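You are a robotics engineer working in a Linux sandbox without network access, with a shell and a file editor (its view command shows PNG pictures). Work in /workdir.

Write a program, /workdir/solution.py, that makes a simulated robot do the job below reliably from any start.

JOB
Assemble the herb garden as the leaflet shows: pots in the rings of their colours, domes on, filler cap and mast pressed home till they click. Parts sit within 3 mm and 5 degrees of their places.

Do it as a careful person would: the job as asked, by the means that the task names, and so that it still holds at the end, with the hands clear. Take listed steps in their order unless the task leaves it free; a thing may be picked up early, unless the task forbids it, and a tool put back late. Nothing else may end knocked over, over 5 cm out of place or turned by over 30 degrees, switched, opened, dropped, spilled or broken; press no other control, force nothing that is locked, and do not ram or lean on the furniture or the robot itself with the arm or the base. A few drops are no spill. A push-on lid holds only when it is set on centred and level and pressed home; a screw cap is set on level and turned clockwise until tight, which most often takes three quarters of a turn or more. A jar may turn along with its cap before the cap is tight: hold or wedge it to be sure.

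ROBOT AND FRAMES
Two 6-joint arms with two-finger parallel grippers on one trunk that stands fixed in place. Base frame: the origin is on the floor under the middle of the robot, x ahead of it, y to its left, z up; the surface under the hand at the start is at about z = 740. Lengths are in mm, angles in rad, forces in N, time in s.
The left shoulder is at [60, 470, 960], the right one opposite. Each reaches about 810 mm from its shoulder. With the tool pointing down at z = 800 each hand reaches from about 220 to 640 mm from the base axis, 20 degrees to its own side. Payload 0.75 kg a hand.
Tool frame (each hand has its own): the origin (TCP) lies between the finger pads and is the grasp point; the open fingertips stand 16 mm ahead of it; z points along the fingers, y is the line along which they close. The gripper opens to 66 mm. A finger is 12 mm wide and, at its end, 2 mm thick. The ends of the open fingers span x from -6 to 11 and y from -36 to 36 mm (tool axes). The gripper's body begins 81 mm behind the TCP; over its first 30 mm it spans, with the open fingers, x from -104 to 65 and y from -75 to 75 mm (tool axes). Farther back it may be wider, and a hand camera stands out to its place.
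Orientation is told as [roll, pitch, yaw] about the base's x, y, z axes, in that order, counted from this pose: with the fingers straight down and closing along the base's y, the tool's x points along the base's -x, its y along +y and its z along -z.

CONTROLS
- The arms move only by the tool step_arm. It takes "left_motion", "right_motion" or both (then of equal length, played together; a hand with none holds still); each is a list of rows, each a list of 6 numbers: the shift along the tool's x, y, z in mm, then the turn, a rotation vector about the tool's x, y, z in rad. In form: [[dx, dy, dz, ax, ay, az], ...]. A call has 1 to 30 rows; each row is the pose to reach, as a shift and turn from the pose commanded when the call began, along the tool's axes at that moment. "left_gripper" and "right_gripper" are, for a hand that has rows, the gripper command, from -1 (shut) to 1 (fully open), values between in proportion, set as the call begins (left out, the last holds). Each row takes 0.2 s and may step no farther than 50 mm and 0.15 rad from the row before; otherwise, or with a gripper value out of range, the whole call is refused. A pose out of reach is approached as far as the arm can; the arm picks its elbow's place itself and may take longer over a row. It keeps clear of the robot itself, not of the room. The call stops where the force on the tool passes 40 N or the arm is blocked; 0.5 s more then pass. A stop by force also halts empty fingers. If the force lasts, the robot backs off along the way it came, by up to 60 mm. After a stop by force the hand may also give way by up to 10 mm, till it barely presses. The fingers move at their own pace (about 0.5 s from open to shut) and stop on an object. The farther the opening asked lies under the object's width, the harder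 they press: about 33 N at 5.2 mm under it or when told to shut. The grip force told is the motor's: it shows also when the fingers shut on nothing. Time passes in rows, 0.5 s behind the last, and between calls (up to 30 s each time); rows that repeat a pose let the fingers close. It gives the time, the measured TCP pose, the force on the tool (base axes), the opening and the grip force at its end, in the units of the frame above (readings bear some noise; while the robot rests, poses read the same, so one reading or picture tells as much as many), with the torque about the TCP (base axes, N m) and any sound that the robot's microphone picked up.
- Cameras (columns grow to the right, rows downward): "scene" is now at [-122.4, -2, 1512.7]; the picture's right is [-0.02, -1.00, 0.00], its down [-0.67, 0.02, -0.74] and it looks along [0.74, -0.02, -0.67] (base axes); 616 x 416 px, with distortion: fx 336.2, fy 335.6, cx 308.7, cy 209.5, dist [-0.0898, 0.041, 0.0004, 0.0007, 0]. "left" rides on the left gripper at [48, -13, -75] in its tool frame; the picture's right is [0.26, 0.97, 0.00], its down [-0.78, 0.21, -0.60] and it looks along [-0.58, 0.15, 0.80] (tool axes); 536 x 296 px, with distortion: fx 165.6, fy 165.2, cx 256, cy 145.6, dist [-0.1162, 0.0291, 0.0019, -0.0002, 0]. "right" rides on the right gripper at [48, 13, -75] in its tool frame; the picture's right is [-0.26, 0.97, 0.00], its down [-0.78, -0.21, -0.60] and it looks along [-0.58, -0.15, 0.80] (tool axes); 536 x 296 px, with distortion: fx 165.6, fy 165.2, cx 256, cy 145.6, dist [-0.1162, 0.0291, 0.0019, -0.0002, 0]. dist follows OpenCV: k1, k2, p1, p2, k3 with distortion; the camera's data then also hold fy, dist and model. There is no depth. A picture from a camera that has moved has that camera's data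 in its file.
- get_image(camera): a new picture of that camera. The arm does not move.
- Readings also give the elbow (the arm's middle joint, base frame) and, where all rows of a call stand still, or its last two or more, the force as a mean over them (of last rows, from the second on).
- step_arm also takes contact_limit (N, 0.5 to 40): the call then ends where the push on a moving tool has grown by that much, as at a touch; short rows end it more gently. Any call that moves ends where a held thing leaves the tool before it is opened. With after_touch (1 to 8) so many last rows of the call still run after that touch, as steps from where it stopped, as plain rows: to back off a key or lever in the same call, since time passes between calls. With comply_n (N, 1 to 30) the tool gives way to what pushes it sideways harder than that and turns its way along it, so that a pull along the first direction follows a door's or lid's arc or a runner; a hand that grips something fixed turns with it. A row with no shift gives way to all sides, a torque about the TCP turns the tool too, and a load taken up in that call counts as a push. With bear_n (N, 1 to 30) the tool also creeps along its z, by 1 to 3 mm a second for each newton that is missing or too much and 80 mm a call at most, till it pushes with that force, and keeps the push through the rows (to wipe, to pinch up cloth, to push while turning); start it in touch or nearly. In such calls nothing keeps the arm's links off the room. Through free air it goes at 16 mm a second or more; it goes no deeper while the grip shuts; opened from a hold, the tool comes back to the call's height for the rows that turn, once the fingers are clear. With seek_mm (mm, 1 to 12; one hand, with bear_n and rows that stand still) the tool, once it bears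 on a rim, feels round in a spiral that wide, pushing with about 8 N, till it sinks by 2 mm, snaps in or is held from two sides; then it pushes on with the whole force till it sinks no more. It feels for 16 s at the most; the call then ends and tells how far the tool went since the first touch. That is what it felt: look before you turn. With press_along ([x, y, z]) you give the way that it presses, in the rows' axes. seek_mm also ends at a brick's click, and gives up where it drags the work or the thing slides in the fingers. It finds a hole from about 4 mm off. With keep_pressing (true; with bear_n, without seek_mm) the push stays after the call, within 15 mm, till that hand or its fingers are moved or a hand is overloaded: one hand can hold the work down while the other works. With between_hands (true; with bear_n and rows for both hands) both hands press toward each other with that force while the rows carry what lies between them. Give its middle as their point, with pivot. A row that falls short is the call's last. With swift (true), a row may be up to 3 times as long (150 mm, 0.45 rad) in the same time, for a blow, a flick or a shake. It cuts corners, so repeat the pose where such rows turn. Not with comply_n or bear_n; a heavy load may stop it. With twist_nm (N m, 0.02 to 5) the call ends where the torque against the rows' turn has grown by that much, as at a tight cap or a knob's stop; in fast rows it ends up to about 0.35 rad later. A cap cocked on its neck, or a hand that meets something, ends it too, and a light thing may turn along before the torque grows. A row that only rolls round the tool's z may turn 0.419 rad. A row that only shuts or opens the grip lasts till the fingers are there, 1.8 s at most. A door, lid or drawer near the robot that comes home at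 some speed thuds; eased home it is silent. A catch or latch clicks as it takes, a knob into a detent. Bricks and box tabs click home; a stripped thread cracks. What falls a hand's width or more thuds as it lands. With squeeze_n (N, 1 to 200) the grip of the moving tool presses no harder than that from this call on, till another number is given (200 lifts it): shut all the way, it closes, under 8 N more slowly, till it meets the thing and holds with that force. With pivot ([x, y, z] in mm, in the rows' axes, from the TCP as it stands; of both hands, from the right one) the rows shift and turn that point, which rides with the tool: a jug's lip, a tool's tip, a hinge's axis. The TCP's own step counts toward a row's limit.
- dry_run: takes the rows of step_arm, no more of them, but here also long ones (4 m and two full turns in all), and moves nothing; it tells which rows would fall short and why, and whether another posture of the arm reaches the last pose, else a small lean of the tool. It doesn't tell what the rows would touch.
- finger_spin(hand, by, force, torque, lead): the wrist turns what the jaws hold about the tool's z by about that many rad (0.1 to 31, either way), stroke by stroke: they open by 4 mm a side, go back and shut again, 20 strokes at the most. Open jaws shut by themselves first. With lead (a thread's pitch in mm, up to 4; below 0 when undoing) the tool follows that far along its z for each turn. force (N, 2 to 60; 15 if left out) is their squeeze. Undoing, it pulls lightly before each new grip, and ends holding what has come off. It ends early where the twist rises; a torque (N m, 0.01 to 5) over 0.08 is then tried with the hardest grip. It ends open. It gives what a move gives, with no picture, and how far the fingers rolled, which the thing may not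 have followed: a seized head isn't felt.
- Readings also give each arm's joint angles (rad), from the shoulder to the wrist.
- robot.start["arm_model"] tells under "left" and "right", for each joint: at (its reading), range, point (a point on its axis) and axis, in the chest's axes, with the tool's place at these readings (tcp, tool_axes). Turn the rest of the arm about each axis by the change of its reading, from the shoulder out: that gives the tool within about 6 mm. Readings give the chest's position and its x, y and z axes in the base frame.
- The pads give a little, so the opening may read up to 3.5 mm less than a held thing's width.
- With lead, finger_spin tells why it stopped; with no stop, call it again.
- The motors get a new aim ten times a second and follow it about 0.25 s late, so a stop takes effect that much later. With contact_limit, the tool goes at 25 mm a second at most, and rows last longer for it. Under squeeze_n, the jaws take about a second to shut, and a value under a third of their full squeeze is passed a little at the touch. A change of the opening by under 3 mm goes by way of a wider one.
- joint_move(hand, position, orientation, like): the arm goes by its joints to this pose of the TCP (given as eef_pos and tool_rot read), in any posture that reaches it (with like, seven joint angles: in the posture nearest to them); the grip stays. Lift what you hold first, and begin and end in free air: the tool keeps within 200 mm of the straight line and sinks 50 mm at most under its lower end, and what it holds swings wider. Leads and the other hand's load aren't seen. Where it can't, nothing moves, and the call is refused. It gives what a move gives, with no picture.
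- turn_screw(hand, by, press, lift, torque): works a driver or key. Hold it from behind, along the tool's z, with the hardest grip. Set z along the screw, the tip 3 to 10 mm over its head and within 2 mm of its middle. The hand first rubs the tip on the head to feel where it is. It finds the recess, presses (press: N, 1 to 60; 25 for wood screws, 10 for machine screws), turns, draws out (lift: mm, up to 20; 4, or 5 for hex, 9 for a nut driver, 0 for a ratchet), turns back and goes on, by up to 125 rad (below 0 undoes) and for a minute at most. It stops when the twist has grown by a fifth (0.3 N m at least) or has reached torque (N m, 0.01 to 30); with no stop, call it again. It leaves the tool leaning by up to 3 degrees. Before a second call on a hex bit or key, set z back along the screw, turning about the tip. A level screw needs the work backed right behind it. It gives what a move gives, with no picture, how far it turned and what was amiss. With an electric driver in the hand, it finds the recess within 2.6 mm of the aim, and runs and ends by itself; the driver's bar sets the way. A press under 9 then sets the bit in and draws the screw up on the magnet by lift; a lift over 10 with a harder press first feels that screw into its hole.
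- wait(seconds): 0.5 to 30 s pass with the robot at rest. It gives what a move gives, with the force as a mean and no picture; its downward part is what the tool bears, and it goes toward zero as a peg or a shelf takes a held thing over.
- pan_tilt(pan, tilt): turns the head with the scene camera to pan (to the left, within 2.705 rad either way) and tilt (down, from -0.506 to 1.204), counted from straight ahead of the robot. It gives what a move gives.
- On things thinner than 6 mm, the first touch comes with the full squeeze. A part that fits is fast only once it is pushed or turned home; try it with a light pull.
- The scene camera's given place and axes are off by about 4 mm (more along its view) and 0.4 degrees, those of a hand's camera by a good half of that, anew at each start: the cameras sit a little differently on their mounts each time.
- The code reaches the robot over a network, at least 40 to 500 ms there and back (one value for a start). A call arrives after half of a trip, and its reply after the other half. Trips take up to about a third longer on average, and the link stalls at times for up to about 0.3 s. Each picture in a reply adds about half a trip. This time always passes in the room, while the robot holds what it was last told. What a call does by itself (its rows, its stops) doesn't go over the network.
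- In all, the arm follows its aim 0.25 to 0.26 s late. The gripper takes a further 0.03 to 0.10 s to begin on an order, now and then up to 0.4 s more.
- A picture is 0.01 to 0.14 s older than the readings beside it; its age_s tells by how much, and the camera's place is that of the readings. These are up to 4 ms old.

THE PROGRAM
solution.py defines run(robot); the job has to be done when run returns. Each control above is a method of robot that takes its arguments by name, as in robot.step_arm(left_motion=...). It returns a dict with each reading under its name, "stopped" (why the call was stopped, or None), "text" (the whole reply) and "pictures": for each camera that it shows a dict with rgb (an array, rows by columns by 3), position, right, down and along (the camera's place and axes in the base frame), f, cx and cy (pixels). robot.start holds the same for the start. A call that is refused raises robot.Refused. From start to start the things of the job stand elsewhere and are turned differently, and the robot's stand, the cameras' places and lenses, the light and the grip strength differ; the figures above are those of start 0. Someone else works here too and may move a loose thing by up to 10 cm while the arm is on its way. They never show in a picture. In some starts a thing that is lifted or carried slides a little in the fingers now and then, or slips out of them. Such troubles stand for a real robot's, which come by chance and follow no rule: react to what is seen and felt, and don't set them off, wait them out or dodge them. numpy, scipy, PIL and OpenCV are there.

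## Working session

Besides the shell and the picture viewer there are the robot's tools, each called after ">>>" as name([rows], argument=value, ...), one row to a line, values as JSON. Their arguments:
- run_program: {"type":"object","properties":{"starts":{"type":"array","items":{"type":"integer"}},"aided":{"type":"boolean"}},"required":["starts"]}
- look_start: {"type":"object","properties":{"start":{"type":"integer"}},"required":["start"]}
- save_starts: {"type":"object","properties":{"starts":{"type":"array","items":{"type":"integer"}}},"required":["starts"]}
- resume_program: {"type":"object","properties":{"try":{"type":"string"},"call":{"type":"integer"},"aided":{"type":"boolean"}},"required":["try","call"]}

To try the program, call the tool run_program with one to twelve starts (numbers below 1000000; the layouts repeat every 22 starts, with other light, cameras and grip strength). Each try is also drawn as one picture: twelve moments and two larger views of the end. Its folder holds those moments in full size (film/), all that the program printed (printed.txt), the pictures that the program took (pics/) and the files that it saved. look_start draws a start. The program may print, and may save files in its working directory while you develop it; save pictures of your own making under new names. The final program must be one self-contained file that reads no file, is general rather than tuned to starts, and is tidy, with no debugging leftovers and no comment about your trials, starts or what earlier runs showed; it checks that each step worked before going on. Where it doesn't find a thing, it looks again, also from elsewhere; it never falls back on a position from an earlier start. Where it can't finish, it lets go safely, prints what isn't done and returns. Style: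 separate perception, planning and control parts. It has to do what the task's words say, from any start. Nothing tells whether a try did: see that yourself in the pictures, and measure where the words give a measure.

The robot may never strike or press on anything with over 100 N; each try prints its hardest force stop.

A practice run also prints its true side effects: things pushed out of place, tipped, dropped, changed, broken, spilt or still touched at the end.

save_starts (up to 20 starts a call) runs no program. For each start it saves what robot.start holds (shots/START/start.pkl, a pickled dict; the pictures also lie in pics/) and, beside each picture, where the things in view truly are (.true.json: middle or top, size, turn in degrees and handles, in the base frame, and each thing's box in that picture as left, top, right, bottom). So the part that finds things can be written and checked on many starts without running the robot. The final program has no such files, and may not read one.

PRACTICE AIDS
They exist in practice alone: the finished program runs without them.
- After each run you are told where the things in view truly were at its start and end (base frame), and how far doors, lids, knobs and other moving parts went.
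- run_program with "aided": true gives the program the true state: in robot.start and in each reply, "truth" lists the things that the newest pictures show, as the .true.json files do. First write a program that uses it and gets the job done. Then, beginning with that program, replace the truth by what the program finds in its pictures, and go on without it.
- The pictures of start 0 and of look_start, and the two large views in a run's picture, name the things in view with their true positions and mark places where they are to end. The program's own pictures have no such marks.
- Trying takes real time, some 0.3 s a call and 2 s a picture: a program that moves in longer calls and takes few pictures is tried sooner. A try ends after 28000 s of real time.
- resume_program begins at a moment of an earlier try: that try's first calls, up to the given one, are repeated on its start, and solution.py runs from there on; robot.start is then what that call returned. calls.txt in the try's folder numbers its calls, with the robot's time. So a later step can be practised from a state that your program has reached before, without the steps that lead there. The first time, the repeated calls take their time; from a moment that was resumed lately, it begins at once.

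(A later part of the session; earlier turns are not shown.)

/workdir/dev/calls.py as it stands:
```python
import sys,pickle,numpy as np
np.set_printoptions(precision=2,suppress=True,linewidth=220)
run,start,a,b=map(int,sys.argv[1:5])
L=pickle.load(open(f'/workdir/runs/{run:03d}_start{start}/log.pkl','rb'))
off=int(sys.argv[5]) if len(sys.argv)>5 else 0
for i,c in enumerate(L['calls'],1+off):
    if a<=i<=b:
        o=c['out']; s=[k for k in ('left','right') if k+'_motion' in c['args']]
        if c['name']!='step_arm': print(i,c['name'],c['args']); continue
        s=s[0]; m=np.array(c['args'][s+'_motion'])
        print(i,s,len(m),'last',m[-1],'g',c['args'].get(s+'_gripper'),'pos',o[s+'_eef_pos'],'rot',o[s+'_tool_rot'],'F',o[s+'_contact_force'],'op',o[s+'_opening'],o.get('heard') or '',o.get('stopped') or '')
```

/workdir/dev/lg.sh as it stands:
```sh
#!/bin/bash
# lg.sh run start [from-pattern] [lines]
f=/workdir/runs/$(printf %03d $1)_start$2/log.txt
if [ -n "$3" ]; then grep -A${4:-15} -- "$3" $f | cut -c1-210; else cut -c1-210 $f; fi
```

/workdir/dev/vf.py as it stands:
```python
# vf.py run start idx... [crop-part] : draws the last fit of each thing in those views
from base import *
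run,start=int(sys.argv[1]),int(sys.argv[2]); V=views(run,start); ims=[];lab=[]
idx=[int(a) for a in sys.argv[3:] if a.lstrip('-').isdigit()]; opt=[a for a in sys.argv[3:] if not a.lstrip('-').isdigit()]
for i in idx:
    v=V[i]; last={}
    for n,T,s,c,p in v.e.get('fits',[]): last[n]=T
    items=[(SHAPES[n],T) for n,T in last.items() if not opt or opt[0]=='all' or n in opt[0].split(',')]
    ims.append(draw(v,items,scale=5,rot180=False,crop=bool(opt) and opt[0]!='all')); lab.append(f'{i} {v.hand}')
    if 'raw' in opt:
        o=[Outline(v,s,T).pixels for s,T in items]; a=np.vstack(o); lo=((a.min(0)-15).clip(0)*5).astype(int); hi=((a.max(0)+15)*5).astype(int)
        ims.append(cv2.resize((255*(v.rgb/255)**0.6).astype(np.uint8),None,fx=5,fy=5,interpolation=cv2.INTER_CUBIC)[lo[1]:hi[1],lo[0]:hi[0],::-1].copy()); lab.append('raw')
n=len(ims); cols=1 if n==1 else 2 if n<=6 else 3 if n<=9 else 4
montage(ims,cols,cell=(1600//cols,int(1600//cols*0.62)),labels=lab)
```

```bash
cd /workdir; dev/lg.sh 27 311 | tail -70; echo; tail -30 runs/027_start311/printed.txt | cut -c1-250
```

```text
[475 wait] ['stops so far: 2, the hardest at 44 N']
[476 step_arm] ['stops so far: 2, the hardest at 44 N']
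[477 step_arm] ['stops so far: 2, the hardest at 44 N']
[478 step_arm] ['stops so far: 2, the hardest at 44 N']
== mast3: call 478, t=935
v196 search ['trough', 'holder', 'mast'] missing []
[480 step_arm] ['stops so far: 2, the hardest at 44 N']
v197 search ['mast'] missing []
inspected mast [ 408.82 -310.33 747.9 ] (409 -196 748) tilt 90 TRUE [([411.0, -308.0, 748.0], 90)]
[482 step_arm] ['stops so far: 2, the hardest at 44 N']
[483 step_arm] ['stops so far: 2, the hardest at 44 N']
[485 step_arm] ['stops so far: 2, the hardest at 44 N']
[487 step_arm] ['stops so far: 2, the hardest at 44 N']
[489 step_arm] ['stops so far: 2, the hardest at 44 N']
[491 step_arm] ['stops so far: 2, the hardest at 44 N']
[493 step_arm] ['stops so far: 2, the hardest at 44 N']
v202 close_in mast [ 4.65 -1.52 5.92 0.41 -0.77 -0.58] lean 32 mast 0.86/124 | mast 0.73/100 | mast 0.73/98 | mast 0.76/96 | mast 0.79/98
[494 step_arm] ['stops so far: 3, the hardest at 45 N', 'stopped in row 1 (right hand): the force on the tool passed its limit at 45 N (the readings are from after the stop); the commanded pose is now the measu
mast, attempt 4: stopped in row 1 (right hand): the force on the tool passed its limit at 45 N (the readings are from after the stop); the commanded pose is now the measured one
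SETBACK
[495 wait] ['stops so far: 3, the hardest at 45 N']
[496 wait] ['stops so far: 3, the hardest at 45 N']
[497 step_arm] ['stops so far: 3, the hardest at 45 N']
[498 step_arm] ['stops so far: 3, the hardest at 45 N']
[499 step_arm] ['stops so far: 3, the hardest at 45 N']
== mast4: call 499, t=976
v203 search ['trough', 'holder', 'mast'] missing []
[501 step_arm] ['stops so far: 3, the hardest at 45 N']
v204 search ['mast'] missing []
inspected mast [ 409.79 -307.29 747.9 ] (409 -192 748) tilt 90 TRUE [([412.0, -308.0, 748.0], 90)]
[503 step_arm] ['stops so far: 3, the hardest at 45 N']
[504 step_arm] ['stops so far: 3, the hardest at 45 N']
[506 step_arm] ['stops so far: 3, the hardest at 45 N']
[508 step_arm] ['stops so far: 3, the hardest at 45 N']
[510 step_arm] ['stops so far: 3, the hardest at 45 N']
[512 step_arm] ['stops so far: 3, the hardest at 45 N']
[514 step_arm] ['stops so far: 3, the hardest at 45 N']
v209 close_in mast [-0.17 -0.21 2.94 0.12 -0.35 0.45] lean 32 mast 0.79/121 | mast 0.80/106 | mast 0.85/102 | mast 0.82/101 | mast 0.83/102
[515 step_arm] ['stops so far: 4, the hardest at 45 N', 'stopped in row 1 (right hand): the force on the tool passed its limit at 40 N (the readings are from after the stop); the commanded pose is now the measu
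mast, attempt 5: stopped in row 1 (right hand): the force on the tool passed its limit at 40 N (the readings are from after the stop); the commanded pose is now the measured one
SETBACK
[516 wait] ['stops so far: 4, the hardest at 45 N']
[517 wait] ['stops so far: 4, the hardest at 45 N']
[518 step_arm] ['stops so far: 4, the hardest at 45 N']
[519 step_arm] ['stops so far: 4, the hardest at 45 N']
[520 step_arm] ['stops so far: 4, the hardest at 45 N']
== mast5: call 520, t=1018
v210 search ['trough', 'holder', 'mast'] missing []
[522 step_arm] ['stops so far: 4, the hardest at 45 N']
v211 search ['mast'] missing []
inspected mast [ 409.54 -310.45 747.9 ] (409 -196 748) tilt 90 TRUE [([412.0, -308.0, 748.0], 90)]
[524 step_arm] ['stops so far: 4, the hardest at 45 N']
[525 step_arm] ['stops so far: 4, the hardest at 45 N']
[527 step_arm] ['stops so far: 4, the hardest at 45 N']
[529 step_arm] ['stops so far: 4, the hardest at 45 N']
[531 step_arm] ['stops so far: 4, the hardest at 45 N']
[533 step_arm] ['stops so far: 4, the hardest at 45 N']
[535 step_arm] ['stops so far: 4, the hardest at 45 N']
v216 close_in mast [ 5.49 0.64 6.59 0.5 -0.88 -0.7 ] lean 32 mast 0.80/125 | mast 0.80/107 | mast 0.76/96 | mast 0.73/97 | mast 0.75/99
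[536 step_arm] ['stops so far: 5, the hardest at 45 N', 'stopped in row 1 (right hand): the force on the tool passed its limit at 40 N (the readings are from after the stop); the commanded pose is now the measu
mast, attempt 6: stopped in row 1 (right hand): the force on the tool passed its limit at 40 N (the readings are from after the stop); the commanded pose is now the measured one
SETBACK
[537 wait] ['stops so far: 5, the hardest at 45 N']
[538 wait] ['stops so far: 5, the hardest at 45 N']
[539 step_arm] ['stops so far: 5, the hardest at 45 N']
[540 step_arm] ['stops so far: 5, the hardest at 45 N']
[541 step_arm] ['stops so far: 5, the hardest at 45 N']
failed: ['mast']
{'float': '', 'deck': 'TRUE [-1.31 0.52 0. ] tilt 0', 'cap': 'TRUE [-1.8 -0.29 0.2 ] tilt 0', 'green pot': 'TRUE [-1.09 0.12 -0.5 ] tilt 0', 'yellow pot': 'TRUE [-1.08 -0.03 -0.5 ] tilt 0', 'purple pot': 'TRUE 
real 2130 s

dropped cap
cap, attempt 1: test drop
green pot, attempt 1: the green pot is not where it was
dropped purple dome
purple dome, attempt 1: test drop
dropped mast
mast, attempt 1: test drop
mast, attempt 2: stopped in row 2 (right hand): the force on the tool passed its limit at 44 N (the readings are from after the stop); the commanded p
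mast, attempt 3: stopped in row 1 (right hand): the force on the tool passed its limit at 40 N (the readings are from after the stop); the commanded p
mast, attempt 4: stopped in row 1 (right hand): the force on the tool passed its limit at 45 N (the readings are from after the stop); the commanded p
mast, attempt 5: stopped in row 1 (right hand): the force on the tool passed its limit at 40 N (the readings are from after the stop); the commanded p
mast, attempt 6: stopped in row 1 (right hand): the force on the tool passed its limit at 40 N (the readings are from after the stop); the commanded p
failed: ['mast']
```

```bash
cd /workdir; sed -n 60,200p src/c_parts.py; cd dev; cat base.py vf.py | head -80
```

```text
def deck_shape():
    shape = Shape(4.0)
    shape.block((-132.3, 132.3), (-62.1, 62.1), (0.7, DECK_TOP), "pale")
    for colour, centre in RING_XY.items():
        shape.circle(32, DECK_TOP + 0.3, colour, centre=centre)
        shape.circle(24.9, DECK_TOP + 0.3, colour, side=-1, centre=centre, weight=0.5)
    shape.circle(6.9, DECK_TOP, "bright", side=-1, centre=GAUGE_XY, weight=2)
    shape.circle(9, 18, "bright", side=-1, centre=NECK_XY, weight=2)
    shape.circle(12.9, DECK_TOP, "dark", centre=NECK_XY)
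    x, y = HANDLE_XY
    shape.solids += [box((x - 30, x + 30), (y - 6, y + 6), (DECK_TOP, 30)),
                     lathe([(12.6, DECK_TOP), (12.6, 15), (11, 18)], NECK_XY)]
    along = np.linspace(-122, 122, 7)
    shape.mark("pale", 2, lattice(along, (-54, -30, 55), (DECK_TOP,)), lattice((84, 122), (0, 30), (DECK_TOP,)))
    shape.mark("table", 1, lattice(along, (-76, 76), (0,)), lattice((-146, 146), (-45, 0, 45), (0,)))
    shape.mark("pale", -1, *(hoop(14, DECK_TOP, centre) for centre in RING_XY.values()))
    return shape


def pot_shape(colour):
    shape = Shape(2.5)
    shape.circle(27.5, 57.5, "any")
    shape.circle(24.5, 58, "dark")
    shape.circle(27.5, 46, "any", weight=0.5)
    shape.circle(19.2, 0, colour)
    shape.flank((27.5, 46), (27.5, 57.5), colour)
    shape.flank((19.2, 0), (23.1, 46), colour)
    shape.solids += [lathe([(27.5, 46), (27.5, 58)]), lathe([(19.2, 0), (23.1, 46)]),
                     lathe([(8, 58), (15, 63), (15, 70), (8, 75)])]
    shape.mark(colour, 2, hoop(12, 4))
    shape.mark(colour, 1, hoop(25, 50))
    shape.mark(colour, -2, hoop(62, 30))
    return shape


def cap_shape():
    shape = Shape(2.0)
    shape.circle(18, 0, "blue")
    shape.circle(13.7, 0, "dark", weight=2)
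    shape.circle(17.5, 17, "any")
    shape.flank((18, 0), (18, 16), "blue")
    shape.solids += [lathe([(18, 0), (18, 16), (17.5, 17)])]
    shape.mark("blue", 1, hoop(12, 4), hoop(12, 14))
    shape.mark("blue", -1, hoop(36, 9))
    return shape


def float_shape():
    shape = Shape(2.0)
    shape.circle(15, 0, "orange")
    shape.circle(15, 18, "any")
    shape.flank((15, 0), (15, 18), "orange")
    shape.flank((5, 18), (5, 66), "any")
    shape.flank((5, 66), (5, 78), "orange")
    shape.solids += [lathe([(15, 0), (15, 18)]), lathe([(5, 0), (5, 82)])]
    shape.mark("orange", 2, hoop(9, 5))
    shape.mark("pale", 1, lattice((0,), (0,), (36, 44, 52)))
    shape.mark("orange", 1, (0, 0, 74))
    shape.mark("orange", -2, hoop(34, 9))
    return shape


def dome_shape():
    shape = Shape(2.0)
    shape.circle(8.7, 43, "bright", weight=1.5)
    shape.circle(8.7, 39.3, "bright")
    shape.circle(24, 8, "bright")
    shape.circle(20.3, 8, "bright", side=-1)
    shape.circle(22.6, 0, "any", weight=0.3)
    shape.solids += [lathe([(23.5, 8), (23.5, 26), (8, 39)]), lathe([(8.7, 39.3), (8.7, 43)])]
    shape.mark("glint", 1, hoop(3, 42))
    shape.mark("glint", 1, hoop(23, 9))
    shape.mark("glint", -1, hoop(31, 9))
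    shape.mark("table", 0.5, hoop(46, 20))
    return shape


def mast_shape():
    shape = Shape(3.0)
    shape.block((-7.9, 7.9), (-7.9, 7.9), (0, TENON_Z), "any", weight=0.7, ridged=True)
    shape.block((-6.05, 6.05), (-6.05, 6.05), (TENON_Z - 2, 230), "dark", rounding=1.3, weight=2)
    shape.rectangle((-6.05, 6.05), (-6.05, 6.05), TENON_Z + 0.1, "dark", weight=3)
    along = np.linspace(10, 220, 8)
    shape.mark("table", -1, lattice((0,), (0,), along))
    shape.mark("table", 1, lattice((-22, 22), (0,), along))
    shape.mark("black", 0.3, (0, 0, 215))
    return shape


def holder_shape():
    shape = Shape(4.0)
    shape.block((-35, 35), (-35, 35), (0, 40), "pale")
    shape.mark("wood", 1, hoop(28, 6))
    shape.mark("table", -1, lattice((-29, 0, 29), (-29, 29), (4, 38)))
    shape.mark("table", 1, hoop(66, 20))
    shape.mark("wood", -1, hoop(66, 20))
    return shape


def leaflet_shape():
    shape = Shape(8.0)
    foot, top = np.array([210.0, 0, 0]), np.array([210.0, 168, 250])
    shape.line(foot * (-1, 1, 1), foot, -Y, "pale")
    for mirror in ((1, 1, 1), (-1, 1, 1)):
        shape.line(foot * mirror, top * mirror, X * mirror, "bright")
    shape.solids += [Solid([corner * (side, 1, 1) for corner in (foot, top, top * (1, 1, 0)) for side in (1, -1)])]
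    along = np.linspace(-198, 198, 9)
    shape.mark("pale", 2, lattice(along, (7,), (10,)), lattice(along, (40,), (60,)), lattice(along, (120,), (180,)))
    shape.mark("table", 1, lattice(along, (-18,), (0,)), lattice((-232, 232), (0, 30, 60, 90), (0,)))
    return shape


def lamp_shape():
    """The lamp's origin lies at the mouth of the hole in its collar."""
    shape = Shape(3.0)
    shape.block((-110.5, 110.5), (-94.7, -54.2), (0, 16.2), "dark", rounding=4.7)
    shape.block((-16, 16), (-16, 16), (0, 30), "dark", weight=2)
    shape.block((-11.8, 11.8), (-58.5, -13.5), (0, 18), "dark", rounding=1)
    shape.rectangle((-6.8, 6.8), (-6.8, 6.8), 30, "dark", weight=2)
    shape.circle(5.8, 16.6, "bright", centre=(87, -74.5))
    shape.rectangle((-101, 101), (-87, -62), -0.3, "bright")
    along = np.linspace(-102, 102, 8)
    shape.mark("black", 2, lattice(along, (-86, -64), (10,)))
    shape.mark("black", 1, lattice((-7, 7), (-34, -9, 9), (16,)))
    shape.mark("black", -2, lattice(along, (-115,), (8,)), lattice((-90, -50, 50, 90), (-24, 11), (8,)),
               lattice((-128, 128), (-74,), (8,)))
    return shape


def block_shape(*solids):
    shape = Shape(1.0)
    shape.solids += solids
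    return shape


def hand_shape(opening):
    return block_shape(box((-40, 40), (-75, 75), (-111, -81)), box((-104, 65), (-35, 35), (-220, -81)),
                       *(Solid((piece.points + Y * opening / 2) * (1, side, 1)) for piece in FINGER for side in (1, -1)))


import sys,glob,pickle,json
for f in sorted(glob.glob('/workdir/src/[a-y]_*.py')): exec(compile(open(f).read(),f,'exec'))
np.set_printoptions(precision=2,suppress=True,linewidth=200)
def draw(view,items,scale=3,crop=True,rot180=False,pad=15,size=None):
    im=cv2.resize(view.rgb.astype(np.uint8),None,fx=scale,fy=scale,interpolation=cv2.INTER_CUBIC)[:,:,::-1].copy()
    allp=[]
    for shape,T in items:
        o=Outline(view,shape,T)
        if not len(o): continue
        d,c=o.match(1.5)
        for p,dd,cc in zip(o.pixels,d,c):
            cv2.circle(im,tuple(np.rint((p+0.5)*scale-0.5).astype(int)),1,(0,255,0) if cc>0.15 and abs(dd)<0.9 else (0,0,255),-1)
        allp.append(o.pixels)
    if crop and allp:
        a=np.vstack(allp); lo=((a.min(0)-pad).clip(0)*scale).astype(int); hi=((a.max(0)+pad)*scale).astype(int)
        im=im[lo[1]:hi[1],lo[0]:hi[0]]
    if rot180: im=im[::-1,::-1].copy()
    return im
def montage(ims,cols,out='/workdir/m.png',cell=(400,300),labels=None):
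    w,h=cell; M=np.zeros((h*((len(ims)+cols-1)//cols),w*cols,3),np.uint8)
    for k,i in enumerate(ims):
        s=min(w/i.shape[1],h/i.shape[0]); i=cv2.resize(i,(max(1,int(i.shape[1]*s)),max(1,int(i.shape[0]*s))),interpolation=cv2.INTER_AREA if s<1 else cv2.INTER_LINEAR)
        if labels: cv2.putText(i,str(labels[k]),(2,12),0,0.45,(0,255,255),1)
        M[k//cols*h:k//cols*h+i.shape[0],k%cols*w:k%cols*w+i.shape[1]]=i
    cv2.imwrite(out,M)
R0=np.diag([-1.,1,-1])
def rotm(rpy): return Rotation.from_euler('xyz',rpy).as_matrix()@R0
_cams={}
def handcam(start,h):
    if (start,h) not in _cams:
        d=pickle.load(open(f'/workdir/shots/{start}/start.pkl','rb'))
        _cams[start,h]=HandCamera(d['pictures'][h],pose(d[h+'_eef_pos'],rotm(d[h+'_tool_rot'])),d[h+'_opening'])
    return _cams[start,h]
def load(run,start=''):
    p=glob.glob(f'/workdir/runs/{run:03d}_start{start}'+('' if start!='' else '*'))[0]; start=int(p.split('start')[1]); out=[]
    for e in pickle.load(open(p+'/log.pkl','rb')):
        c=handcam(start,e['hand']); v=c.view(e['pic'],c.read_tool(e['pic']),e['read'][e['hand']+'_opening']); v.e=e; v.start=start; out.append(v)
    return out
def things(start):
    T={}
    for c in ['scene','left','right']:
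        for t in json.load(open(f'/workdir/shots/{start}/pics/000_{c}.true.json'))['things']: T[(t['name'],tuple(t['centre']))]=t
    return list(T.values())
OFF={'herb trough':(0,-18.5),'grow lamp':(0,39.5)}
def tpose(t):
    T=upright(t['centre'][0],t['centre'][1],t['foot_top_z'][0],t['yaw']*DEG)
    return T@pose((*OFF.get(t['name'],(0,0)),0))
def true(start,name,i=0): return tpose([t for t in things(start) if t['name']==name][i])
NAMES = {'herb trough': 'trough', 'pot deck': 'deck', 'grow lamp': 'lamp', 'lamp mast': 'mast', 'mast holder': 'holder', 'float gauge': 'float', 'filler cap': 'cap', 'basil pot': 'green pot', 'thyme pot': 'yellow pot', 'sage pot': 'purple pot', 'seedling dome': 'dome'}
def tposes(truth):
    out={}; k=0
    for t in truth or []:
        n=NAMES.get(t['name'])
        if n is None: continue
        if n=='dome': n=list(RING_XY)[k]+' dome'; k+=1
        out[n]=tpose(t)
    return out
def deg(t): return np.r_[t[:3],t[3:]/DEG]
def views(run,start):
    L=pickle.load(open(f'/workdir/runs/{run:03d}_start{start}/log.pkl','rb')); out=[]; cams={}
    for e in L['views']:
        if e['hand']=='scene': v=View(e['pic'])
        else:
            h=e['hand']
            if h not in cams:
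                c=HandCamera.__new__(HandCamera); c.mount=e['mount']; w=View(e['pic'],pose(rotation=rot(X*np.pi))); c.size=w.rgb.shape[1::-1]
                px=np.stack(np.meshgrid(*(np.arange(0.5,n,2) for n in c.size)),-1); c.rays=apply(c.mount@w.camera,w.on_plane(px,-200)); c.masks={}; cams[h]=c
            v=cams[h].view(e['pic'],e['tool'],e['opening'])
        v.e=e; v.tag=e['tag']; v.hand=e['hand']; v.W=tposes(e['truth']); v.start=start; out.append(v)
    return out
def crop(v,p,r,scale=4):
    c=v.project(np.array(p,float)); k=max(8,int(r*v.focal[0]/norm(v.eye-p))); x,y=np.rint(c).astype(int)
    im=np.pad(v.rgb.astype(np.uint8),((400,400),(400,400),(0,0)))[np.clip(y,-200,500)+400-k:np.clip(y,-200,500)+400+k,np.clip(x,-200,700)+400-k:np.clip(x,-200,700)+400+k,::-1]
    im=cv2.resize(im,None,fx=scale,fy=scale,interpolation=cv2.INTER_CUBIC)
    return im if v.hand=='scene' else im[::-1,::-1].copy()
def state(run,start,step):
    d=pickle.load(open(f'/workdir/runs/{run:03d}_start{start}/state_{step.replace(" ","_")}.pkl','rb')); job=Job.__new__(Job); b=job.body=Body.__new__(Body); job.layout=b.layout=Layout(); job.layout.__dict__.update(d['layout']); job.arms=b.arms={}; b.__dict__.update(d.get('body',{}))
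    for s in d['arms']:
        a=job.arms[s]=Arm.__new__(Arm); a.__dict__.update(d['arms'][s])
    return job
```

```bash
cd /workdir/dev; python vf.py 27 311 196 198 200 202 all; python calls.py 27 311 482 497
```

```text
482 right 11 last [  28.4  -113.31 -190.29    0.08    0.2     0.46] g 1.0 pos [342.1, -473.4, 1028.5] rot [-0.03, -0.019, -0.023] F [-0.8, 0.4, -3.2] op 65.9  
483 right 27 last [-50.25  85.24 224.39  -0.4    0.49   1.54] g 0.19696969696969702 pos [406.7, -398.5, 819.1] rot [-0.009, 0.532, -1.601] F [1.2, 0.0, 2.0] op 38.9  
484 get_image {'camera': 'right'}
485 right 5 last [-2.85  4.35 50.47  0.   -0.01 -0.02] g None pos [407.1, -376.2, 769.2] rot [-0.018, 0.529, -1.59] F [-2.6, 0.7, 1.5] op 38.9  
486 get_image {'camera': 'right'}
487 right 3 last [-8.12 -1.09 19.63  0.   -0.01 -0.  ] g None pos [407.6, -374.8, 753.5] rot [-0.009, 0.522, -1.585] F [-12.3, -5.7, 17.8] op 38.3  
488 get_image {'camera': 'right'}
489 right 2 last [ 0.05 -4.35  4.85  0.02  0.01  0.  ] g None pos [407.8, -374.9, 753.3] rot [-0.012, 0.536, -1.585] F [-8.6, -8.7, 20.6] op 38.2  
490 get_image {'camera': 'right'}
491 right 2 last [-4.28 -4.95  3.6   0.01 -0.01  0.01] g None pos [408.1, -375.1, 753.1] rot [-0.01, 0.536, -1.583] F [-5.4, -9.8, 33.2] op 37.9  
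492 get_image {'camera': 'right'}
493 right 2 last [-1.62 -5.1   4.15  0.01 -0.   -0.  ] g None pos [408.4, -375.2, 753.0] rot [-0.007, 0.537, -1.586] F [-0.9, -9.4, 37.4] op 39.5  
494 right 3 last [0. 0. 0. 0. 0. 0.] g -1.0 pos [411.9, -375.3, 753.6] rot [-0.003, 0.541, -1.598] F [4.3, -1.1, 2.4] op 37.0  stopped in row 1 (right hand): the force on the tool passed its limit at 45 N (the readings are from after the stop); the commanded pose is now the measured one
495 wait {'seconds': 0.5}
496 wait {'seconds': 0.5}
497 right 3 last [0. 0. 0. 0. 0. 0.] g 0.49696969696969684 pos [411.2, -375.6, 753.7] rot [-0.005, 0.539, -1.597] F [0.2, 0.4, 0.2] op 49.3  
```

View /workdir/m.png

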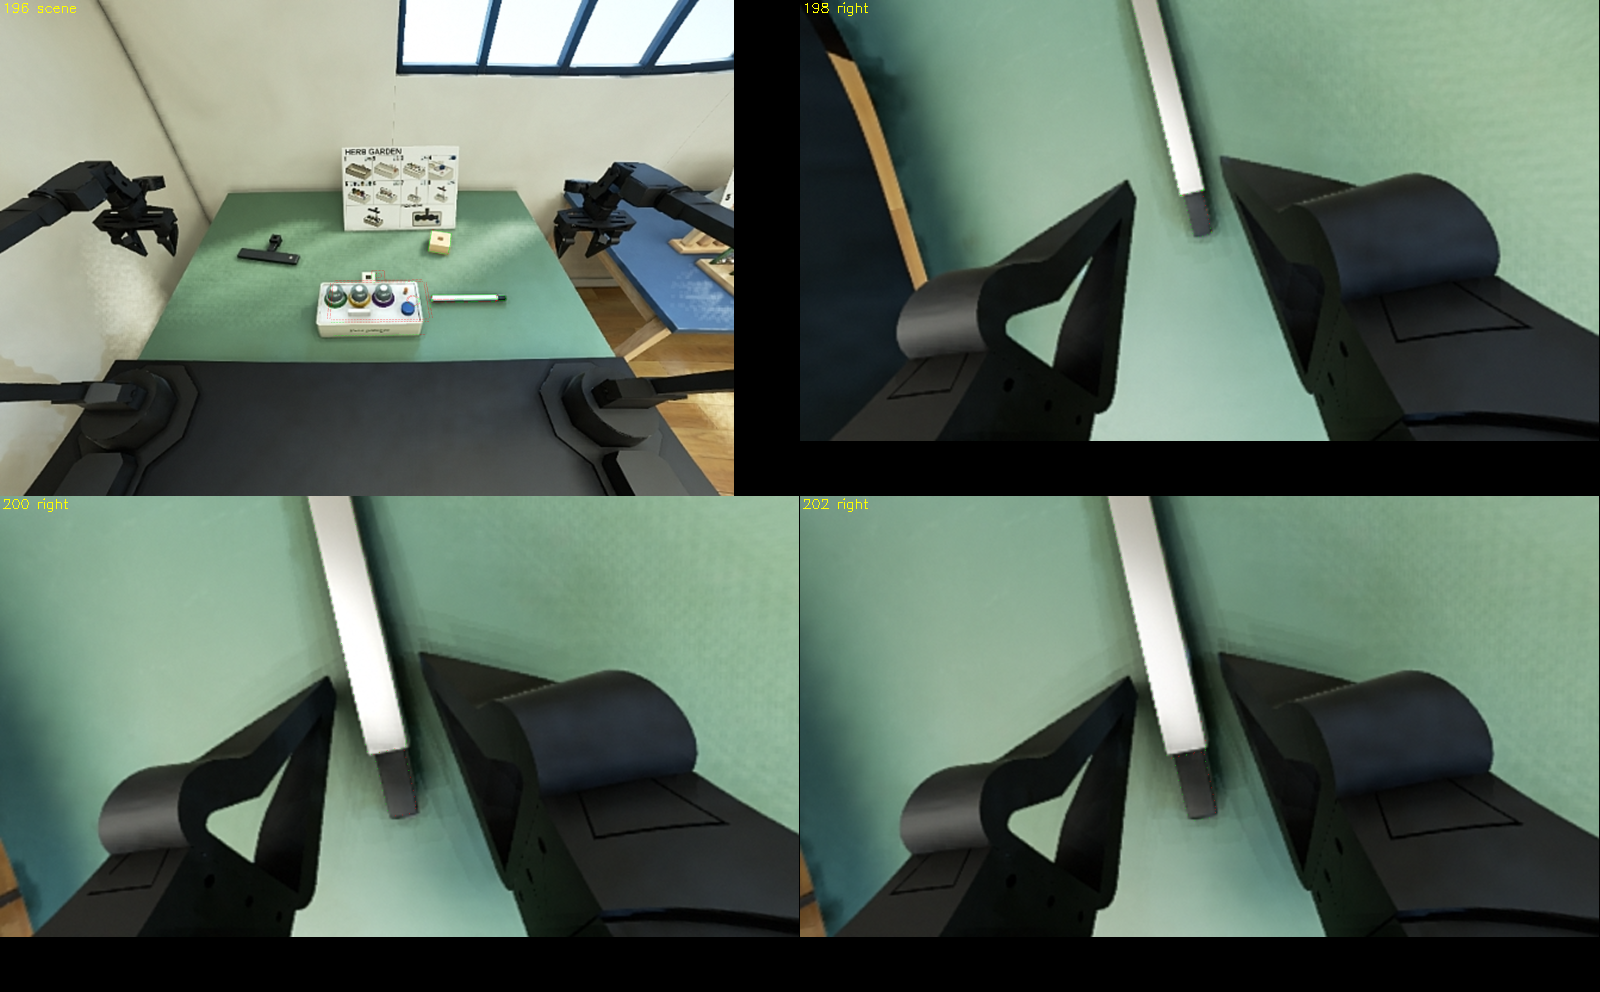

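```bash
cd /workdir; sed -n 200,222p src/c_parts.py; dev/lg.sh 27 304 "== cap" 140 | grep -v "stops so far" | head -120
```

```text
STAND = block_shape(box((-400, 165), (-400, 400), (0, 915)))
TROUGH = trough_shape()
DECK = deck_shape()
POTS = {colour: pot_shape(colour) for colour in RING_XY}
CAP = cap_shape()
FLOAT = float_shape()
DOME = dome_shape()
MAST = mast_shape()
HOLDER = holder_shape()
LEAFLET = leaflet_shape()
LAMP = lamp_shape()

PINCH = np.array([3.0, 0, 9.0])


def grips_at(point, leans, heading=0.0):
    """Tool poses that pinch at the point, one for each lean (degrees), the best first."""
    return [leaning(point, heading, lean * DEG) @ pose(-PINCH) for lean in leans]


def both_rolls(point, leans, heading=0.0):
    """Those grips, and the same with the hand rolled over."""
== cap: call 130, t=279
v56 close_in cap [ 0.53 0.25 0.48 0.09 -0.04 -0.08] lean 5 cap 0.95/93 | cap 0.91/84 | cap 0.88/83
v57 holds cap opening 34.4 tilt 0.2 slip [-0.26 -0.39 -0.46] 0.4 cap 1.00/67
[143 step_arm] ['heard: thud']
DROPPED cap from [ 521.07 -291.51 863.63] [([508.0, -290.0, 758.0], 90)]
cap, attempt 1: test drop
SETBACK
== cap1: call 150, t=310
v59 search ['trough', 'holder', 'cap'] missing []
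v60 search ['cap'] missing []
inspected cap [ 504.94 -285.36 758. ] (511 -291 758) tilt 90 TRUE [([508.0, -290.0, 758.0], 90)]
v64 close_in cap [ 0.49 -0.3 -1.19 -0.08 -0.02 -0.13] lean 15 cap 0.93/91 | cap 0.85/85 | cap 0.78/77 | cap 0.78/77
v65 holds cap opening 34.5 tilt 91.5 slip [-0.25 -0.06 0.1 ] 1.1 cap 0.85/53
v66 holds cap opening 34.5 tilt 91.6 slip [-0.04 -0.02 0.03] 0.1 cap 0.85/52
put down [('cap', '(566 -305 758) tilt 90')] lean 1
v71 close_in cap [-0.59 -1.11 0.51 -0.19 0.1 -0.11] lean 44 cap 0.96/96 | cap 0.85/82 | cap 0.74/71 | cap 0.74/69 | cap 0.73/69
v72 holds cap opening 33.8 tilt 90.4 slip [ 0.23 -0.44 -0.43] 1.0 cap 0.88/61
v73 off [-6.36 -8.35 34.37] rot [-1.91 1.87 -0.69] F [0.2, 0.6, 0.9] trough 0.88/219 | deck 0.85/86 | cap 0.83/59 TRUE [-5. -7.5 34.2] tilt 179
v74 off [-0.01 -0.39 23.35] rot [-0.18 -0.2 -0.28] F [0.4, 0.7, 0.9] trough 0.79/154 | deck 0.90/80 | cap 0.84/58 TRUE [ 2. -0.5 23.2] tilt 177
v75 off [ 4.8 0.52 23.09] rot [-0.18 -0.85 -0.38] F [-0.8, -0.3, 2.4] trough 0.70/78 | deck 0.33/10 | cap 0.73/51 | cap 0.76/53 TRUE [ 1. -0.5 17.2] tilt 177
v76 off [-5.46 -1.37 12.5 ] rot [ 0.53 0.56 -0.13] F [-2.1, -2.9, 3.6] trough 0.65/147 | deck 0.67/63 | cap 0.87/60 TRUE [-4. -1.5 12.2] tilt 178
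v77 off [-0.03 -1.65 17.03] rot [ 0.2 -0.15 0.08] F [3.0, 1.7, -3.7] trough 0.70/145 | deck 0.69/65 | cap 0.78/54 | cap 0.79/55 TRUE [ 1. -1.5 16.2] tilt 177
v78 off [-1.87 0.41 12.5 ] rot [ 0.54 -0.57 0.09] F [-4.6, -4.8, 11.4] trough 0.60/125 | deck 0.71/61 | cap 0.82/57 TRUE [-2. 0.5 12.2] tilt 177
v79 off [-0.59 -0.56 23.16] rot [-0.18 -0.17 -0.05] F [2.3, 2.0, -2.8] trough 0.83/158 | deck 0.95/90 | cap 0.80/57 | cap 0.83/59 TRUE [ 0. -0.5 23.2] tilt 178
v80 off [ 0.19 -1.45 16.25] rot [-0.05 0.07 -0.35] F [-0.1, 0.2, 2.5] trough 0.68/142 | deck 0.62/57 | cap 0.86/61 TRUE [ 0. -1.5 16.2] tilt 178
v81 off [ 1.12 1.44 16.02] rot [-0.26 -1.41 -0.38] F [-4.3, -4.1, 11.5] trough 0.56/91 | deck 0.13/6 | cap 0.84/60 TRUE [-4. 1.5 12.2] tilt 178
v82 off [-5.12 -1.8 19.65] rot [0.16 1.74 0.04] F [-0.4, 0.3, -2.4] trough 0.79/139 | deck 0.91/84 | cap 0.90/64 TRUE [-5. -1.5 19.2] tilt 178
v83 off [ 0.17 -0.24 16.88] rot [ 0.12 -0.11 0.07] F [0.3, 1.8, 2.0] trough 0.68/133 | deck 0.93/71 | cap 0.90/64 TRUE [ 0. 0.5 17.2] tilt 178
v84 off [-2.66 2.02 12.24] rot [ 0.28 -0.56 -0.64] F [-5.1, -4.2, 11.6] trough 0.62/121 | deck 0.92/61 | cap 0.90/64 TRUE [-3. 2.5 12.2] tilt 177
v85 off [ 0.43 -0.64 23.06] rot [0.46 0.13 0.29] F [2.6, 2.9, -2.6] trough 0.77/147 | deck 0.88/82 | cap 0.84/60 TRUE [ 0. -0.5 23.2] tilt 178
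v86 off [ 2.8 -1.57 14.23] rot [-0.38 0.17 -0.1 ] F [-0.2, 0.8, 1.0] trough 0.69/137 | deck 0.88/57 | cap 0.87/62 TRUE [ 3. -1.5 14.2] tilt 178
v87 off [ 1.31 -1.71 15.3 ] rot [ 0.05 -0.01 -0.3 ] F [-2.0, -1.4, 1.9] trough 0.65/129 | deck 0.83/57 | cap 0.88/63 TRUE [ 1. -1.5 15.2] tilt 178
v88 off [ 0.53 -1.83 16.08] rot [0.06 0.03 0.29] F [-2.0, -2.3, 0.5] trough 0.70/125 | deck 0.91/67 | cap 0.84/60 TRUE [ 0. -1.5 16.2] tilt 178
v89 off [ 0.57 -0.81 16.18] rot [-0.12 0.06 0.13] F [-1.4, -1.7, 0.5] trough 0.67/128 | deck 0.93/66 | cap 0.88/63 TRUE [ 1. -0.5 16.2] tilt 178
v90 off [-3.11 1.8 12.31] rot [ 0.8 -0.6 -0.11] F [-4.5, -4.2, 8.1] trough 0.71/124 | deck 0.96/66 | cap 0.88/63 TRUE [-3. 1.5 12.2] tilt 177
v91 off [-1.48 0.6 24.94] rot [ 0.57 -0.1 -0.02] F [2.8, 1.9, -3.0] trough 0.83/165 | deck 0.85/92 | cap 0.82/58 TRUE [-1. 0.5 24.2] tilt 177
v92 off [-1.33 0.88 20.16] rot [ 0.34 -0.15 -0.04] F [-1.7, -1.6, 1.7] trough 0.79/149 | deck 0.85/85 | cap 0.84/60 TRUE [-1. 0.5 20.2] tilt 178
v93 off [-1.43 1.63 18.24] rot [ 0.24 -0.35 -0.16] F [-1.7, -1.1, 1.5] trough 0.74/134 | deck 0.89/79 | cap 0.84/60 TRUE [-1. 1.5 18.2] tilt 178
v94 off [-2.1 1.86 12.24] rot [ 0.7 -0.73 -0.37] F [-1.0, -1.6, 9.7] trough 0.72/126 | deck 0.98/72 | cap 0.89/63 TRUE [-2. 1.5 12.2] tilt 177
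v95 off [-1.46 -0.72 22.13] rot [ 0.42 -0.06 -0.37] F [1.2, -0.5, -3.1] trough 0.78/152 | deck 0.84/83 | cap 0.85/60 TRUE [-2. -0.5 22.2] tilt 178
v96 off [-1.39 -0.69 17.54] rot [-0.12 -0.4 -0. ] F [-1.5, -1.4, 2.7] trough 0.72/132 | deck 0.87/79 | cap 0.86/61 TRUE [-1. -0.5 17.2] tilt 178
v97 off [-3.73 0.21 12.35] rot [ 0.76 -0.53 0.07] F [-4.3, -3.7, 10.1] trough 0.66/117 | deck 0.90/65 | cap 0.92/65 TRUE [-4. 0.5 12.2] tilt 177
v98 off [ 0.12 -1.88 22.72] rot [ 0.19 0.35 -0.24] F [2.2, 2.3, -2.6] trough 0.78/154 | deck 0.95/90 | cap 0.83/59 TRUE [ 0. -1.5 22.2] tilt 178
v99 off [-0.45 -0.12 16.93] rot [ 0.27 -0.46 -0.44] F [-2.0, -0.3, 1.9] trough 0.72/132 | deck 0.92/79 | cap 0.82/58 TRUE [-1. 0.5 16.2] tilt 178
v100 off [-2.77 0.59 12.4 ] rot [ 0.94 -0.38 -0.35] F [-4.7, -4.5, 9.7] trough 0.70/125 | deck 0.94/69 | cap 0.90/63 TRUE [-3. 0.5 12.2] tilt 177
cap, attempt 2: the cap does not go in
SETBACK
v101 holds cap opening 33.5 tilt 1.5 slip [-0.11 -0.06 0.15] 0.1 cap 0.83/59
== cap2: call 255, t=517
v102 search ['trough', 'holder'] missing []
v103 off [-2.97 -7.89 34.02] rot [ 0.59 0.49 -0.25] F [-0.3, 1.4, 1.3] trough 0.88/248 | deck 0.87/106 | cap 0.89/63 TRUE [-4. -6.5 33.2] tilt 178
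v104 off [-1.5 -1.12 22.48] rot [-0.09 0.36 -0.08] F [-2.4, -1.1, 1.7] trough 0.79/149 | deck 0.88/92 | cap 0.87/62 TRUE [-2. -0.5 22.2] tilt 178
v105 off [-1.54 -0.93 18.19] rot [-0.04 0.76 -0.29] F [1.4, 0.8, 2.1] trough 0.76/138 | deck 0.76/35 | cap 0.90/64 TRUE [-1. -1.5 17.2] tilt 178
v106 off [-0.34 -1.3 15.59] rot [ 0.06 -0.55 0.06] F [0.4, 0.5, 1.5] trough 0.76/132 | deck 0.88/65 | cap 0.91/65 TRUE [ 0. -1.5 15.2] tilt 178
v107 off [-2.92 0.51 12.45] rot [ 1.21 -0.57 0.19] F [-4.3, -3.9, 9.8] trough 0.71/129 | deck 0.93/71 | cap 0.94/67 TRUE [-3. 0.5 12.2] tilt 177
v108 off [ 0.15 -1.07 24.21] rot [ 0.17 0.12 -0.19] F [1.4, 1.0, -3.4] trough 0.85/174 | deck 0.88/82 | cap 0.89/63 TRUE [ 0. -0.5 24.2] tilt 178
v109 off [-0.71 -0.87 16.81] rot [ 0.26 -0.09 -0.29] F [-1.4, -1.6, 2.4] trough 0.74/139 | deck 0.94/76 | cap 0.89/64 TRUE [-1. -0.5 16.2] tilt 178
v110 off [-2.67 0.7 12.48] rot [ 0.99 -0.58 -0.32] F [-4.0, -4.3, 9.4] trough 0.70/128 | deck 1.00/78 | cap 0.92/65 TRUE [-3. 1.5 12.2] tilt 177
v111 off [ 0.06 -0.52 23.68] rot [0.23 0.22 0.04] F [1.1, 0.3, -3.8] trough 0.84/169 | deck 0.91/85 | cap 0.88/63 TRUE [ 0. -0.5 23.2] tilt 178
v112 off [-1.03 0.45 18.12] rot [ 0.03 -0.38 0.11] F [-2.0, -1.2, 1.3] trough 0.77/141 | deck 0.81/72 | cap 0.91/65 TRUE [-1. 0.5 18.2] tilt 178
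v113 off [-3.04 1.21 12.34] rot [ 1.14 -0.64 -0.49] F [-0.8, -2.0, 10.6] trough 0.72/132 | deck 0.93/74 | cap 0.92/65 TRUE [-3. 1.5 12.2] tilt 177
v114 off [ 0.75 -1.43 22.55] rot [0.37 0.56 0.27] F [0.4, 0.2, -3.9] trough 0.75/159 | deck 0.94/86 | cap 0.85/60 TRUE [ 0. -1.5 22.2] tilt 178
v115 off [-0.27 0.07 16.51] rot [-0.08 -0.43 -0.11] F [-0.1, 0.6, 1.5] trough 0.74/135 | deck 0.96/76 | cap 0.85/60 TRUE [-1. 0.5 16.2] tilt 178
v116 off [-2.72 -0.15 12.43] rot [ 0.86 -0.4 -0.33] F [-3.0, -3.2, 10.0] trough 0.70/130 | deck 0.94/75 | cap 0.88/62 TRUE [-3. 0.5 12.2] tilt 177
v117 off [-0.62 -0.36 24.36] rot [ 0.23 -0.16 0.02] F [-0.3, 0.7, -2.9] trough 0.84/181 | deck 0.86/91 | cap 0.83/59 TRUE [-1. 0.5 24.2] tilt 178
v118 off [-1.01 0.3 17.56] rot [ 0.08 -0.12 -0.01] F [-2.0, 0.1, 1.5] trough 0.76/143 | deck 0.87/83 | cap 0.87/62 TRUE [-1. 0.5 17.2] tilt 178
v119 off [-2.28 1.17 12.3 ] rot [ 0.79 -0.59 -0.32] F [-1.1, -1.2, 10.8] trough 0.70/129 | deck 0.97/77 | cap 0.90/63 TRUE [-3. 1.5 12.2] tilt 177
v120 off [-1.2 0.19 22.56] rot [ 0.42 0.12 -0.26] F [0.0, -0.3, -3.1] trough 0.83/180 | deck 0.88/97 | cap 0.88/62 TRUE [-1. 0.5 22.2] tilt 178
v121 off [-2.28 -1.09 17.75] rot [0.05 0.13 0.03] F [-1.7, -2.1, 2.5] trough 0.74/145 | deck 0.79/76 | cap 0.92/65 TRUE [-3. -0.5 17.2] tilt 178
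v122 off [-3.31 -0.53 18.25] rot [ 0.31 -0.26 0.17] F [-0.4, 0.1, 2.0] trough 0.74/147 | deck 0.94/90 | cap 0.89/62 TRUE [-4. -0.5 18.2] tilt 178
v123 off [-1.8 -1.81 16.69] rot [-0.16 0.77 -0.02] F [-0.5, 0.9, 1.2] trough 0.73/132 | deck 0.76/34 | cap 0.90/62 TRUE [-2. -1.5 15.2] tilt 178
v124 off [-0.89 -1.17 16.62] rot [ 0.43 -0.9 0.02] F [0.7, 0.2, 0.9] trough 0.73/140 | deck 0.86/74 | cap 0.89/63 TRUE [-1. -0.5 16.2] tilt 178
v125 off [-3.13 -0.17 12.42] rot [ 1.16 -0.43 -0.01] F [-3.5, -3.3, 9.9] trough 0.73/138 | deck 0.89/71 | cap 0.90/63 TRUE [-3. 0.5 12.2] tilt 177
v126 off [-0.57 -1.65 24.05] rot [ 0.02 0.27 -0.05] F [2.8, 2.0, -3.6] trough 0.83/180 | deck 0.86/92 | cap 0.87/61 TRUE [-1. -1.5 24.2] tilt 178
v127 off [-0.4 -1.59 18.17] rot [-0.27 0.83 -0.18] F [0.4, 0.5, 1.3] trough 0.75/144 | deck 0.78/36 | cap 0.90/64 TRUE [ 0. -1.5 17.2] tilt 178
v128 off [-4.18 0.57 11.93] rot [ 2.79 -1.32 0.09] F [-1.7, -2.8, 11.7] trough 0.73/139 | deck 0.90/72 | cap 0.92/65 TRUE [-2. -0.5 12.2] tilt 177
cap, attempt 3: the cap does not go in
SETBACK
v129 holds cap opening 33.6 tilt 3.1 slip [-0.18 -0.08 0.39] 0.1 cap 0.87/62
v130 holds cap opening 33.6 tilt 1.3 slip [ 0.28 0.15 -1.42] 1.9 cap 0.84/60
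put down [('cap', '(504 -96 740) tilt 0')] lean 55
== cap3: call 330, t=662
v131 search ['trough', 'holder', 'cap'] missing []
v132 search ['cap'] missing []
inspected cap [502.68 -96.74 748.5 ] (503 -97 757) tilt 180 TRUE [([506.0, -101.0, 748.0], 180)]
v137 close_in cap [ 3.45 -0.86 2.36 0.89 1.01 -1.13] lean 55 cap 0.73/96 | cap 0.68/88 | cap 0.73/93 | cap 0.74/94 | cap 0.75/95
v138 holds cap opening 33.4 tilt 177.9 slip [0.29 0.08 0.86] 1.0 cap 0.80/80 | cap 0.82/84
v139 holds cap opening 33.4 tilt 178.0 slip [-0.02 0.01 0.07] 0.2 cap 0.80/81 | cap 0.83/84
put down [('cap', '(566 -305 758) tilt 90')] lean 36
v142 close_in cap [-0.71 0.63 0.62 0.27 -0.19 0.28] lean 45 cap 0.98/97 | cap 0.87/86 | cap 0.85/84
v143 holds cap opening 34.9 tilt 89.1 slip [-0.06 -0.27 -1.56] 0.5 cap 0.85/60
v144 off [-2.9 -7.54 34.38] rot [-0.77 0.04 0.14] F [0.3, -0.2, 2.5] trough 0.72/171 | deck 0.81/135 | cap 0.88/63 TRUE [-4. -8.5 35.2] tilt 1
v145 off [-1.16 -1.01 21.82] rot [-0.23 0.38 0.37] F [-0.5, 0.0, 0.3] trough 0.68/149 | deck 0.78/87 | cap 0.93/67 TRUE [-2. -1.5 22.2] tilt 1
v146 off [-0.78 1.76 17.48] rot [-0.17 -0.12 -0.2 ] F [-0.4, -0.3, 2.0] trough 0.67/144 | deck 0.71/75 | cap 0.88/64 TRUE [-1. 1.5 17.2] tilt 1
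v147 off [-0.8 0.09 16.12] rot [-0.22 0.02 0.06] F [0.5, 1.7, 0.7] trough 0.66/140 | deck 0.82/68 | cap 0.94/70 TRUE [-1. -0.5 16.2] tilt 1
v148 off [-0.9 -2.27 6.89] rot [0.48 0.71 0.52] F [1.1, 1.3, 1.3] trough 0.64/150 | deck 0.08/2 | cap 0.80/58 TRUE [-1. -1.5 5.2] tilt 1
v149 off [ 0.13 -0.15 3.89] rot [ 0.37 -0.31 0.15] F [-0.3, -2.6, 2.0] trough 0.62/140 | deck 0.06/2 | cap 0.89/55 TRUE [0. 0.5 2.2] tilt 2
v150 off [-0.86 -1.16 2.3 ] rot [ 0.05 -0. -0.04] F [0.0, -1.0, 9.4] trough 0.60/142 | deck 0.15/2 | cap 0.96/66 TRUE [-1. 0.5 0.2] tilt 2
v151 off [-0.43 -1.1 5.44] rot [ 0.05 -0.13 0.41] F [1.1, 3.9, -3.6] trough 0.65/143 | deck 0.04/1 | cap 0.85/58 TRUE [-1. 0.5 3.2] tilt 2
v152 off [ 0.05 -0.05 4.73] rot [-0.01 -0.16 0.14] F [-1.1, -2.2, 1.8] trough 0.65/147 | deck 0.14/3 | cap 0.81/48 TRUE [0. 0.5 3.2] tilt 2
v153 off [-1.42 -0.28 1.57] rot [ 0.03 -0.04 0.16] F [-1.7, 0.6, 3.7] trough 0.61/146 | deck 0.15/2 | cap 0.93/60 TRUE [-2. 0.5 0.2] tilt 2
v154 off [-0.34 -1.16 3.96] rot [-0.13 0.1 -0.02] F [2.0, 3.7, -2.8] trough 0.60/138 | deck 0.06/1 | cap 0.91/59 TRUE [-1. 0.5 2.2] tilt 2
v155 off [-1.16 0.36 3.39] rot [-0.17 -0.39 -0.42] F [0.6, 1.8, -0.9] trough 0.59/127 | deck 0.84/18 | cap 0.92/66 TRUE [-1. 0.5 2.2] tilt 2
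v156 off [-1.81 -1.82 6.62] rot [0.65 0.51 0.44] F [1.1, 3.0, -2.8] trough 0.64/148 | deck 0.14/6 | cap 0.92/66 TRUE [-2. -0.5 4.2] tilt 1
v157 off [-0.11 -0.01 5.4 ] rot [ 0.02 -0.55 -0.06] F [-0.8, -1.9, 2.3] trough 0.65/141 | deck 0.03/1 | cap 0.88/52 TRUE [0. 1.5 3.2] tilt 2
v158 off [-1.18 -0.53 1.42] rot [ 0.04 0.37 -0.04] F [-1.8, -1.1, 8.4] trough 0.62/143 | deck 0.00/0 | cap 0.93/63 TRUE [-1. 0.5 0.2] tilt 1
v159 off [-0.01 2.26 4.66] rot [-0.66 -0.89 -0.68] F [1.4, 2.9, -2.4] trough 0.64/131 | deck 0.76/32 | cap 0.95/56 TRUE [-1. 1.5 5.2] tilt 2
v160 off [-0.77 -1.79 7.42] rot [0.48 0.72 0.29] F [-0.4, 3.5, -1.9] trough 0.63/134 | deck 0.26/10 | cap 0.93/67 TRUE [-1. -0.5 5.2] tilt 1
v161 off [-0.53 2. 3.55] rot [-0.34 -0.8 -0.61] F [-0.4, -2.7, 1.1] trough 0.66/135 | deck 0.71/21 | cap 0.86/51 TRUE [-1. 1.5 3.2] tilt 2
v162 off [-0.36 -0.8 4.47] rot [0.98 0.68 0.8 ] F [1.9, 2.7, -3.4] trough 0.62/132 | deck 0.16/4 | cap 0.90/64 TRUE [-1. -0.5 4.2] tilt 1
v163 off [ 0.55 -2.51 1.96] rot [0.31 0.65 0.47] F [-0.2, 0.1, 3.4] trough 0.58/137 | deck 0.14/2 | cap 0.97/63 TRUE [ 0. -0.5 0.2] tilt 1
v164 off [ 0.2 -0.75 3.65] rot [-0.14 0.1 -0.08] F [-2.8, -2.3, 2.0] trough 0.58/128 | deck 0.05/1 | cap 0.91/55 TRUE [0. 0.5 2.2] tilt 2
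v165 off [-0.44 0.33 0.72] rot [-0.55 0.15 -0.84] F [0.9, 0.2, 5.9] trough 0.59/122 | deck 0.80/14 | cap 0.94/68 TRUE [-1. 0.5 0.2] tilt 1
v166 off [ 0.06 -0.13 0.59] rot [-0.55 0.15 -0.92] F [0.0, -0.2, 8.9] trough 0.54/113 | deck 0.86/15 | cap 0.95/65 TRUE [ 0. -0.5 0.2] tilt 1
cap, attempt 4: the cap does not click
SETBACK
v167 holds cap opening 34.9 tilt 0.6 slip [-0.01 -0.02 -0.02] 0.0 cap 0.95/66
== cap4: call 420, t=874
v168 search ['trough', 'holder'] missing []
v169 off [-7.94 -6.46 33.53] rot [ 0.76 0.2 -0.51] F [-0.9, -0.1, 0.3] trough 0.93/213 | deck 0.70/75 | cap 0.86/63 TRUE [-8. -6.5 33.2] tilt 1
```

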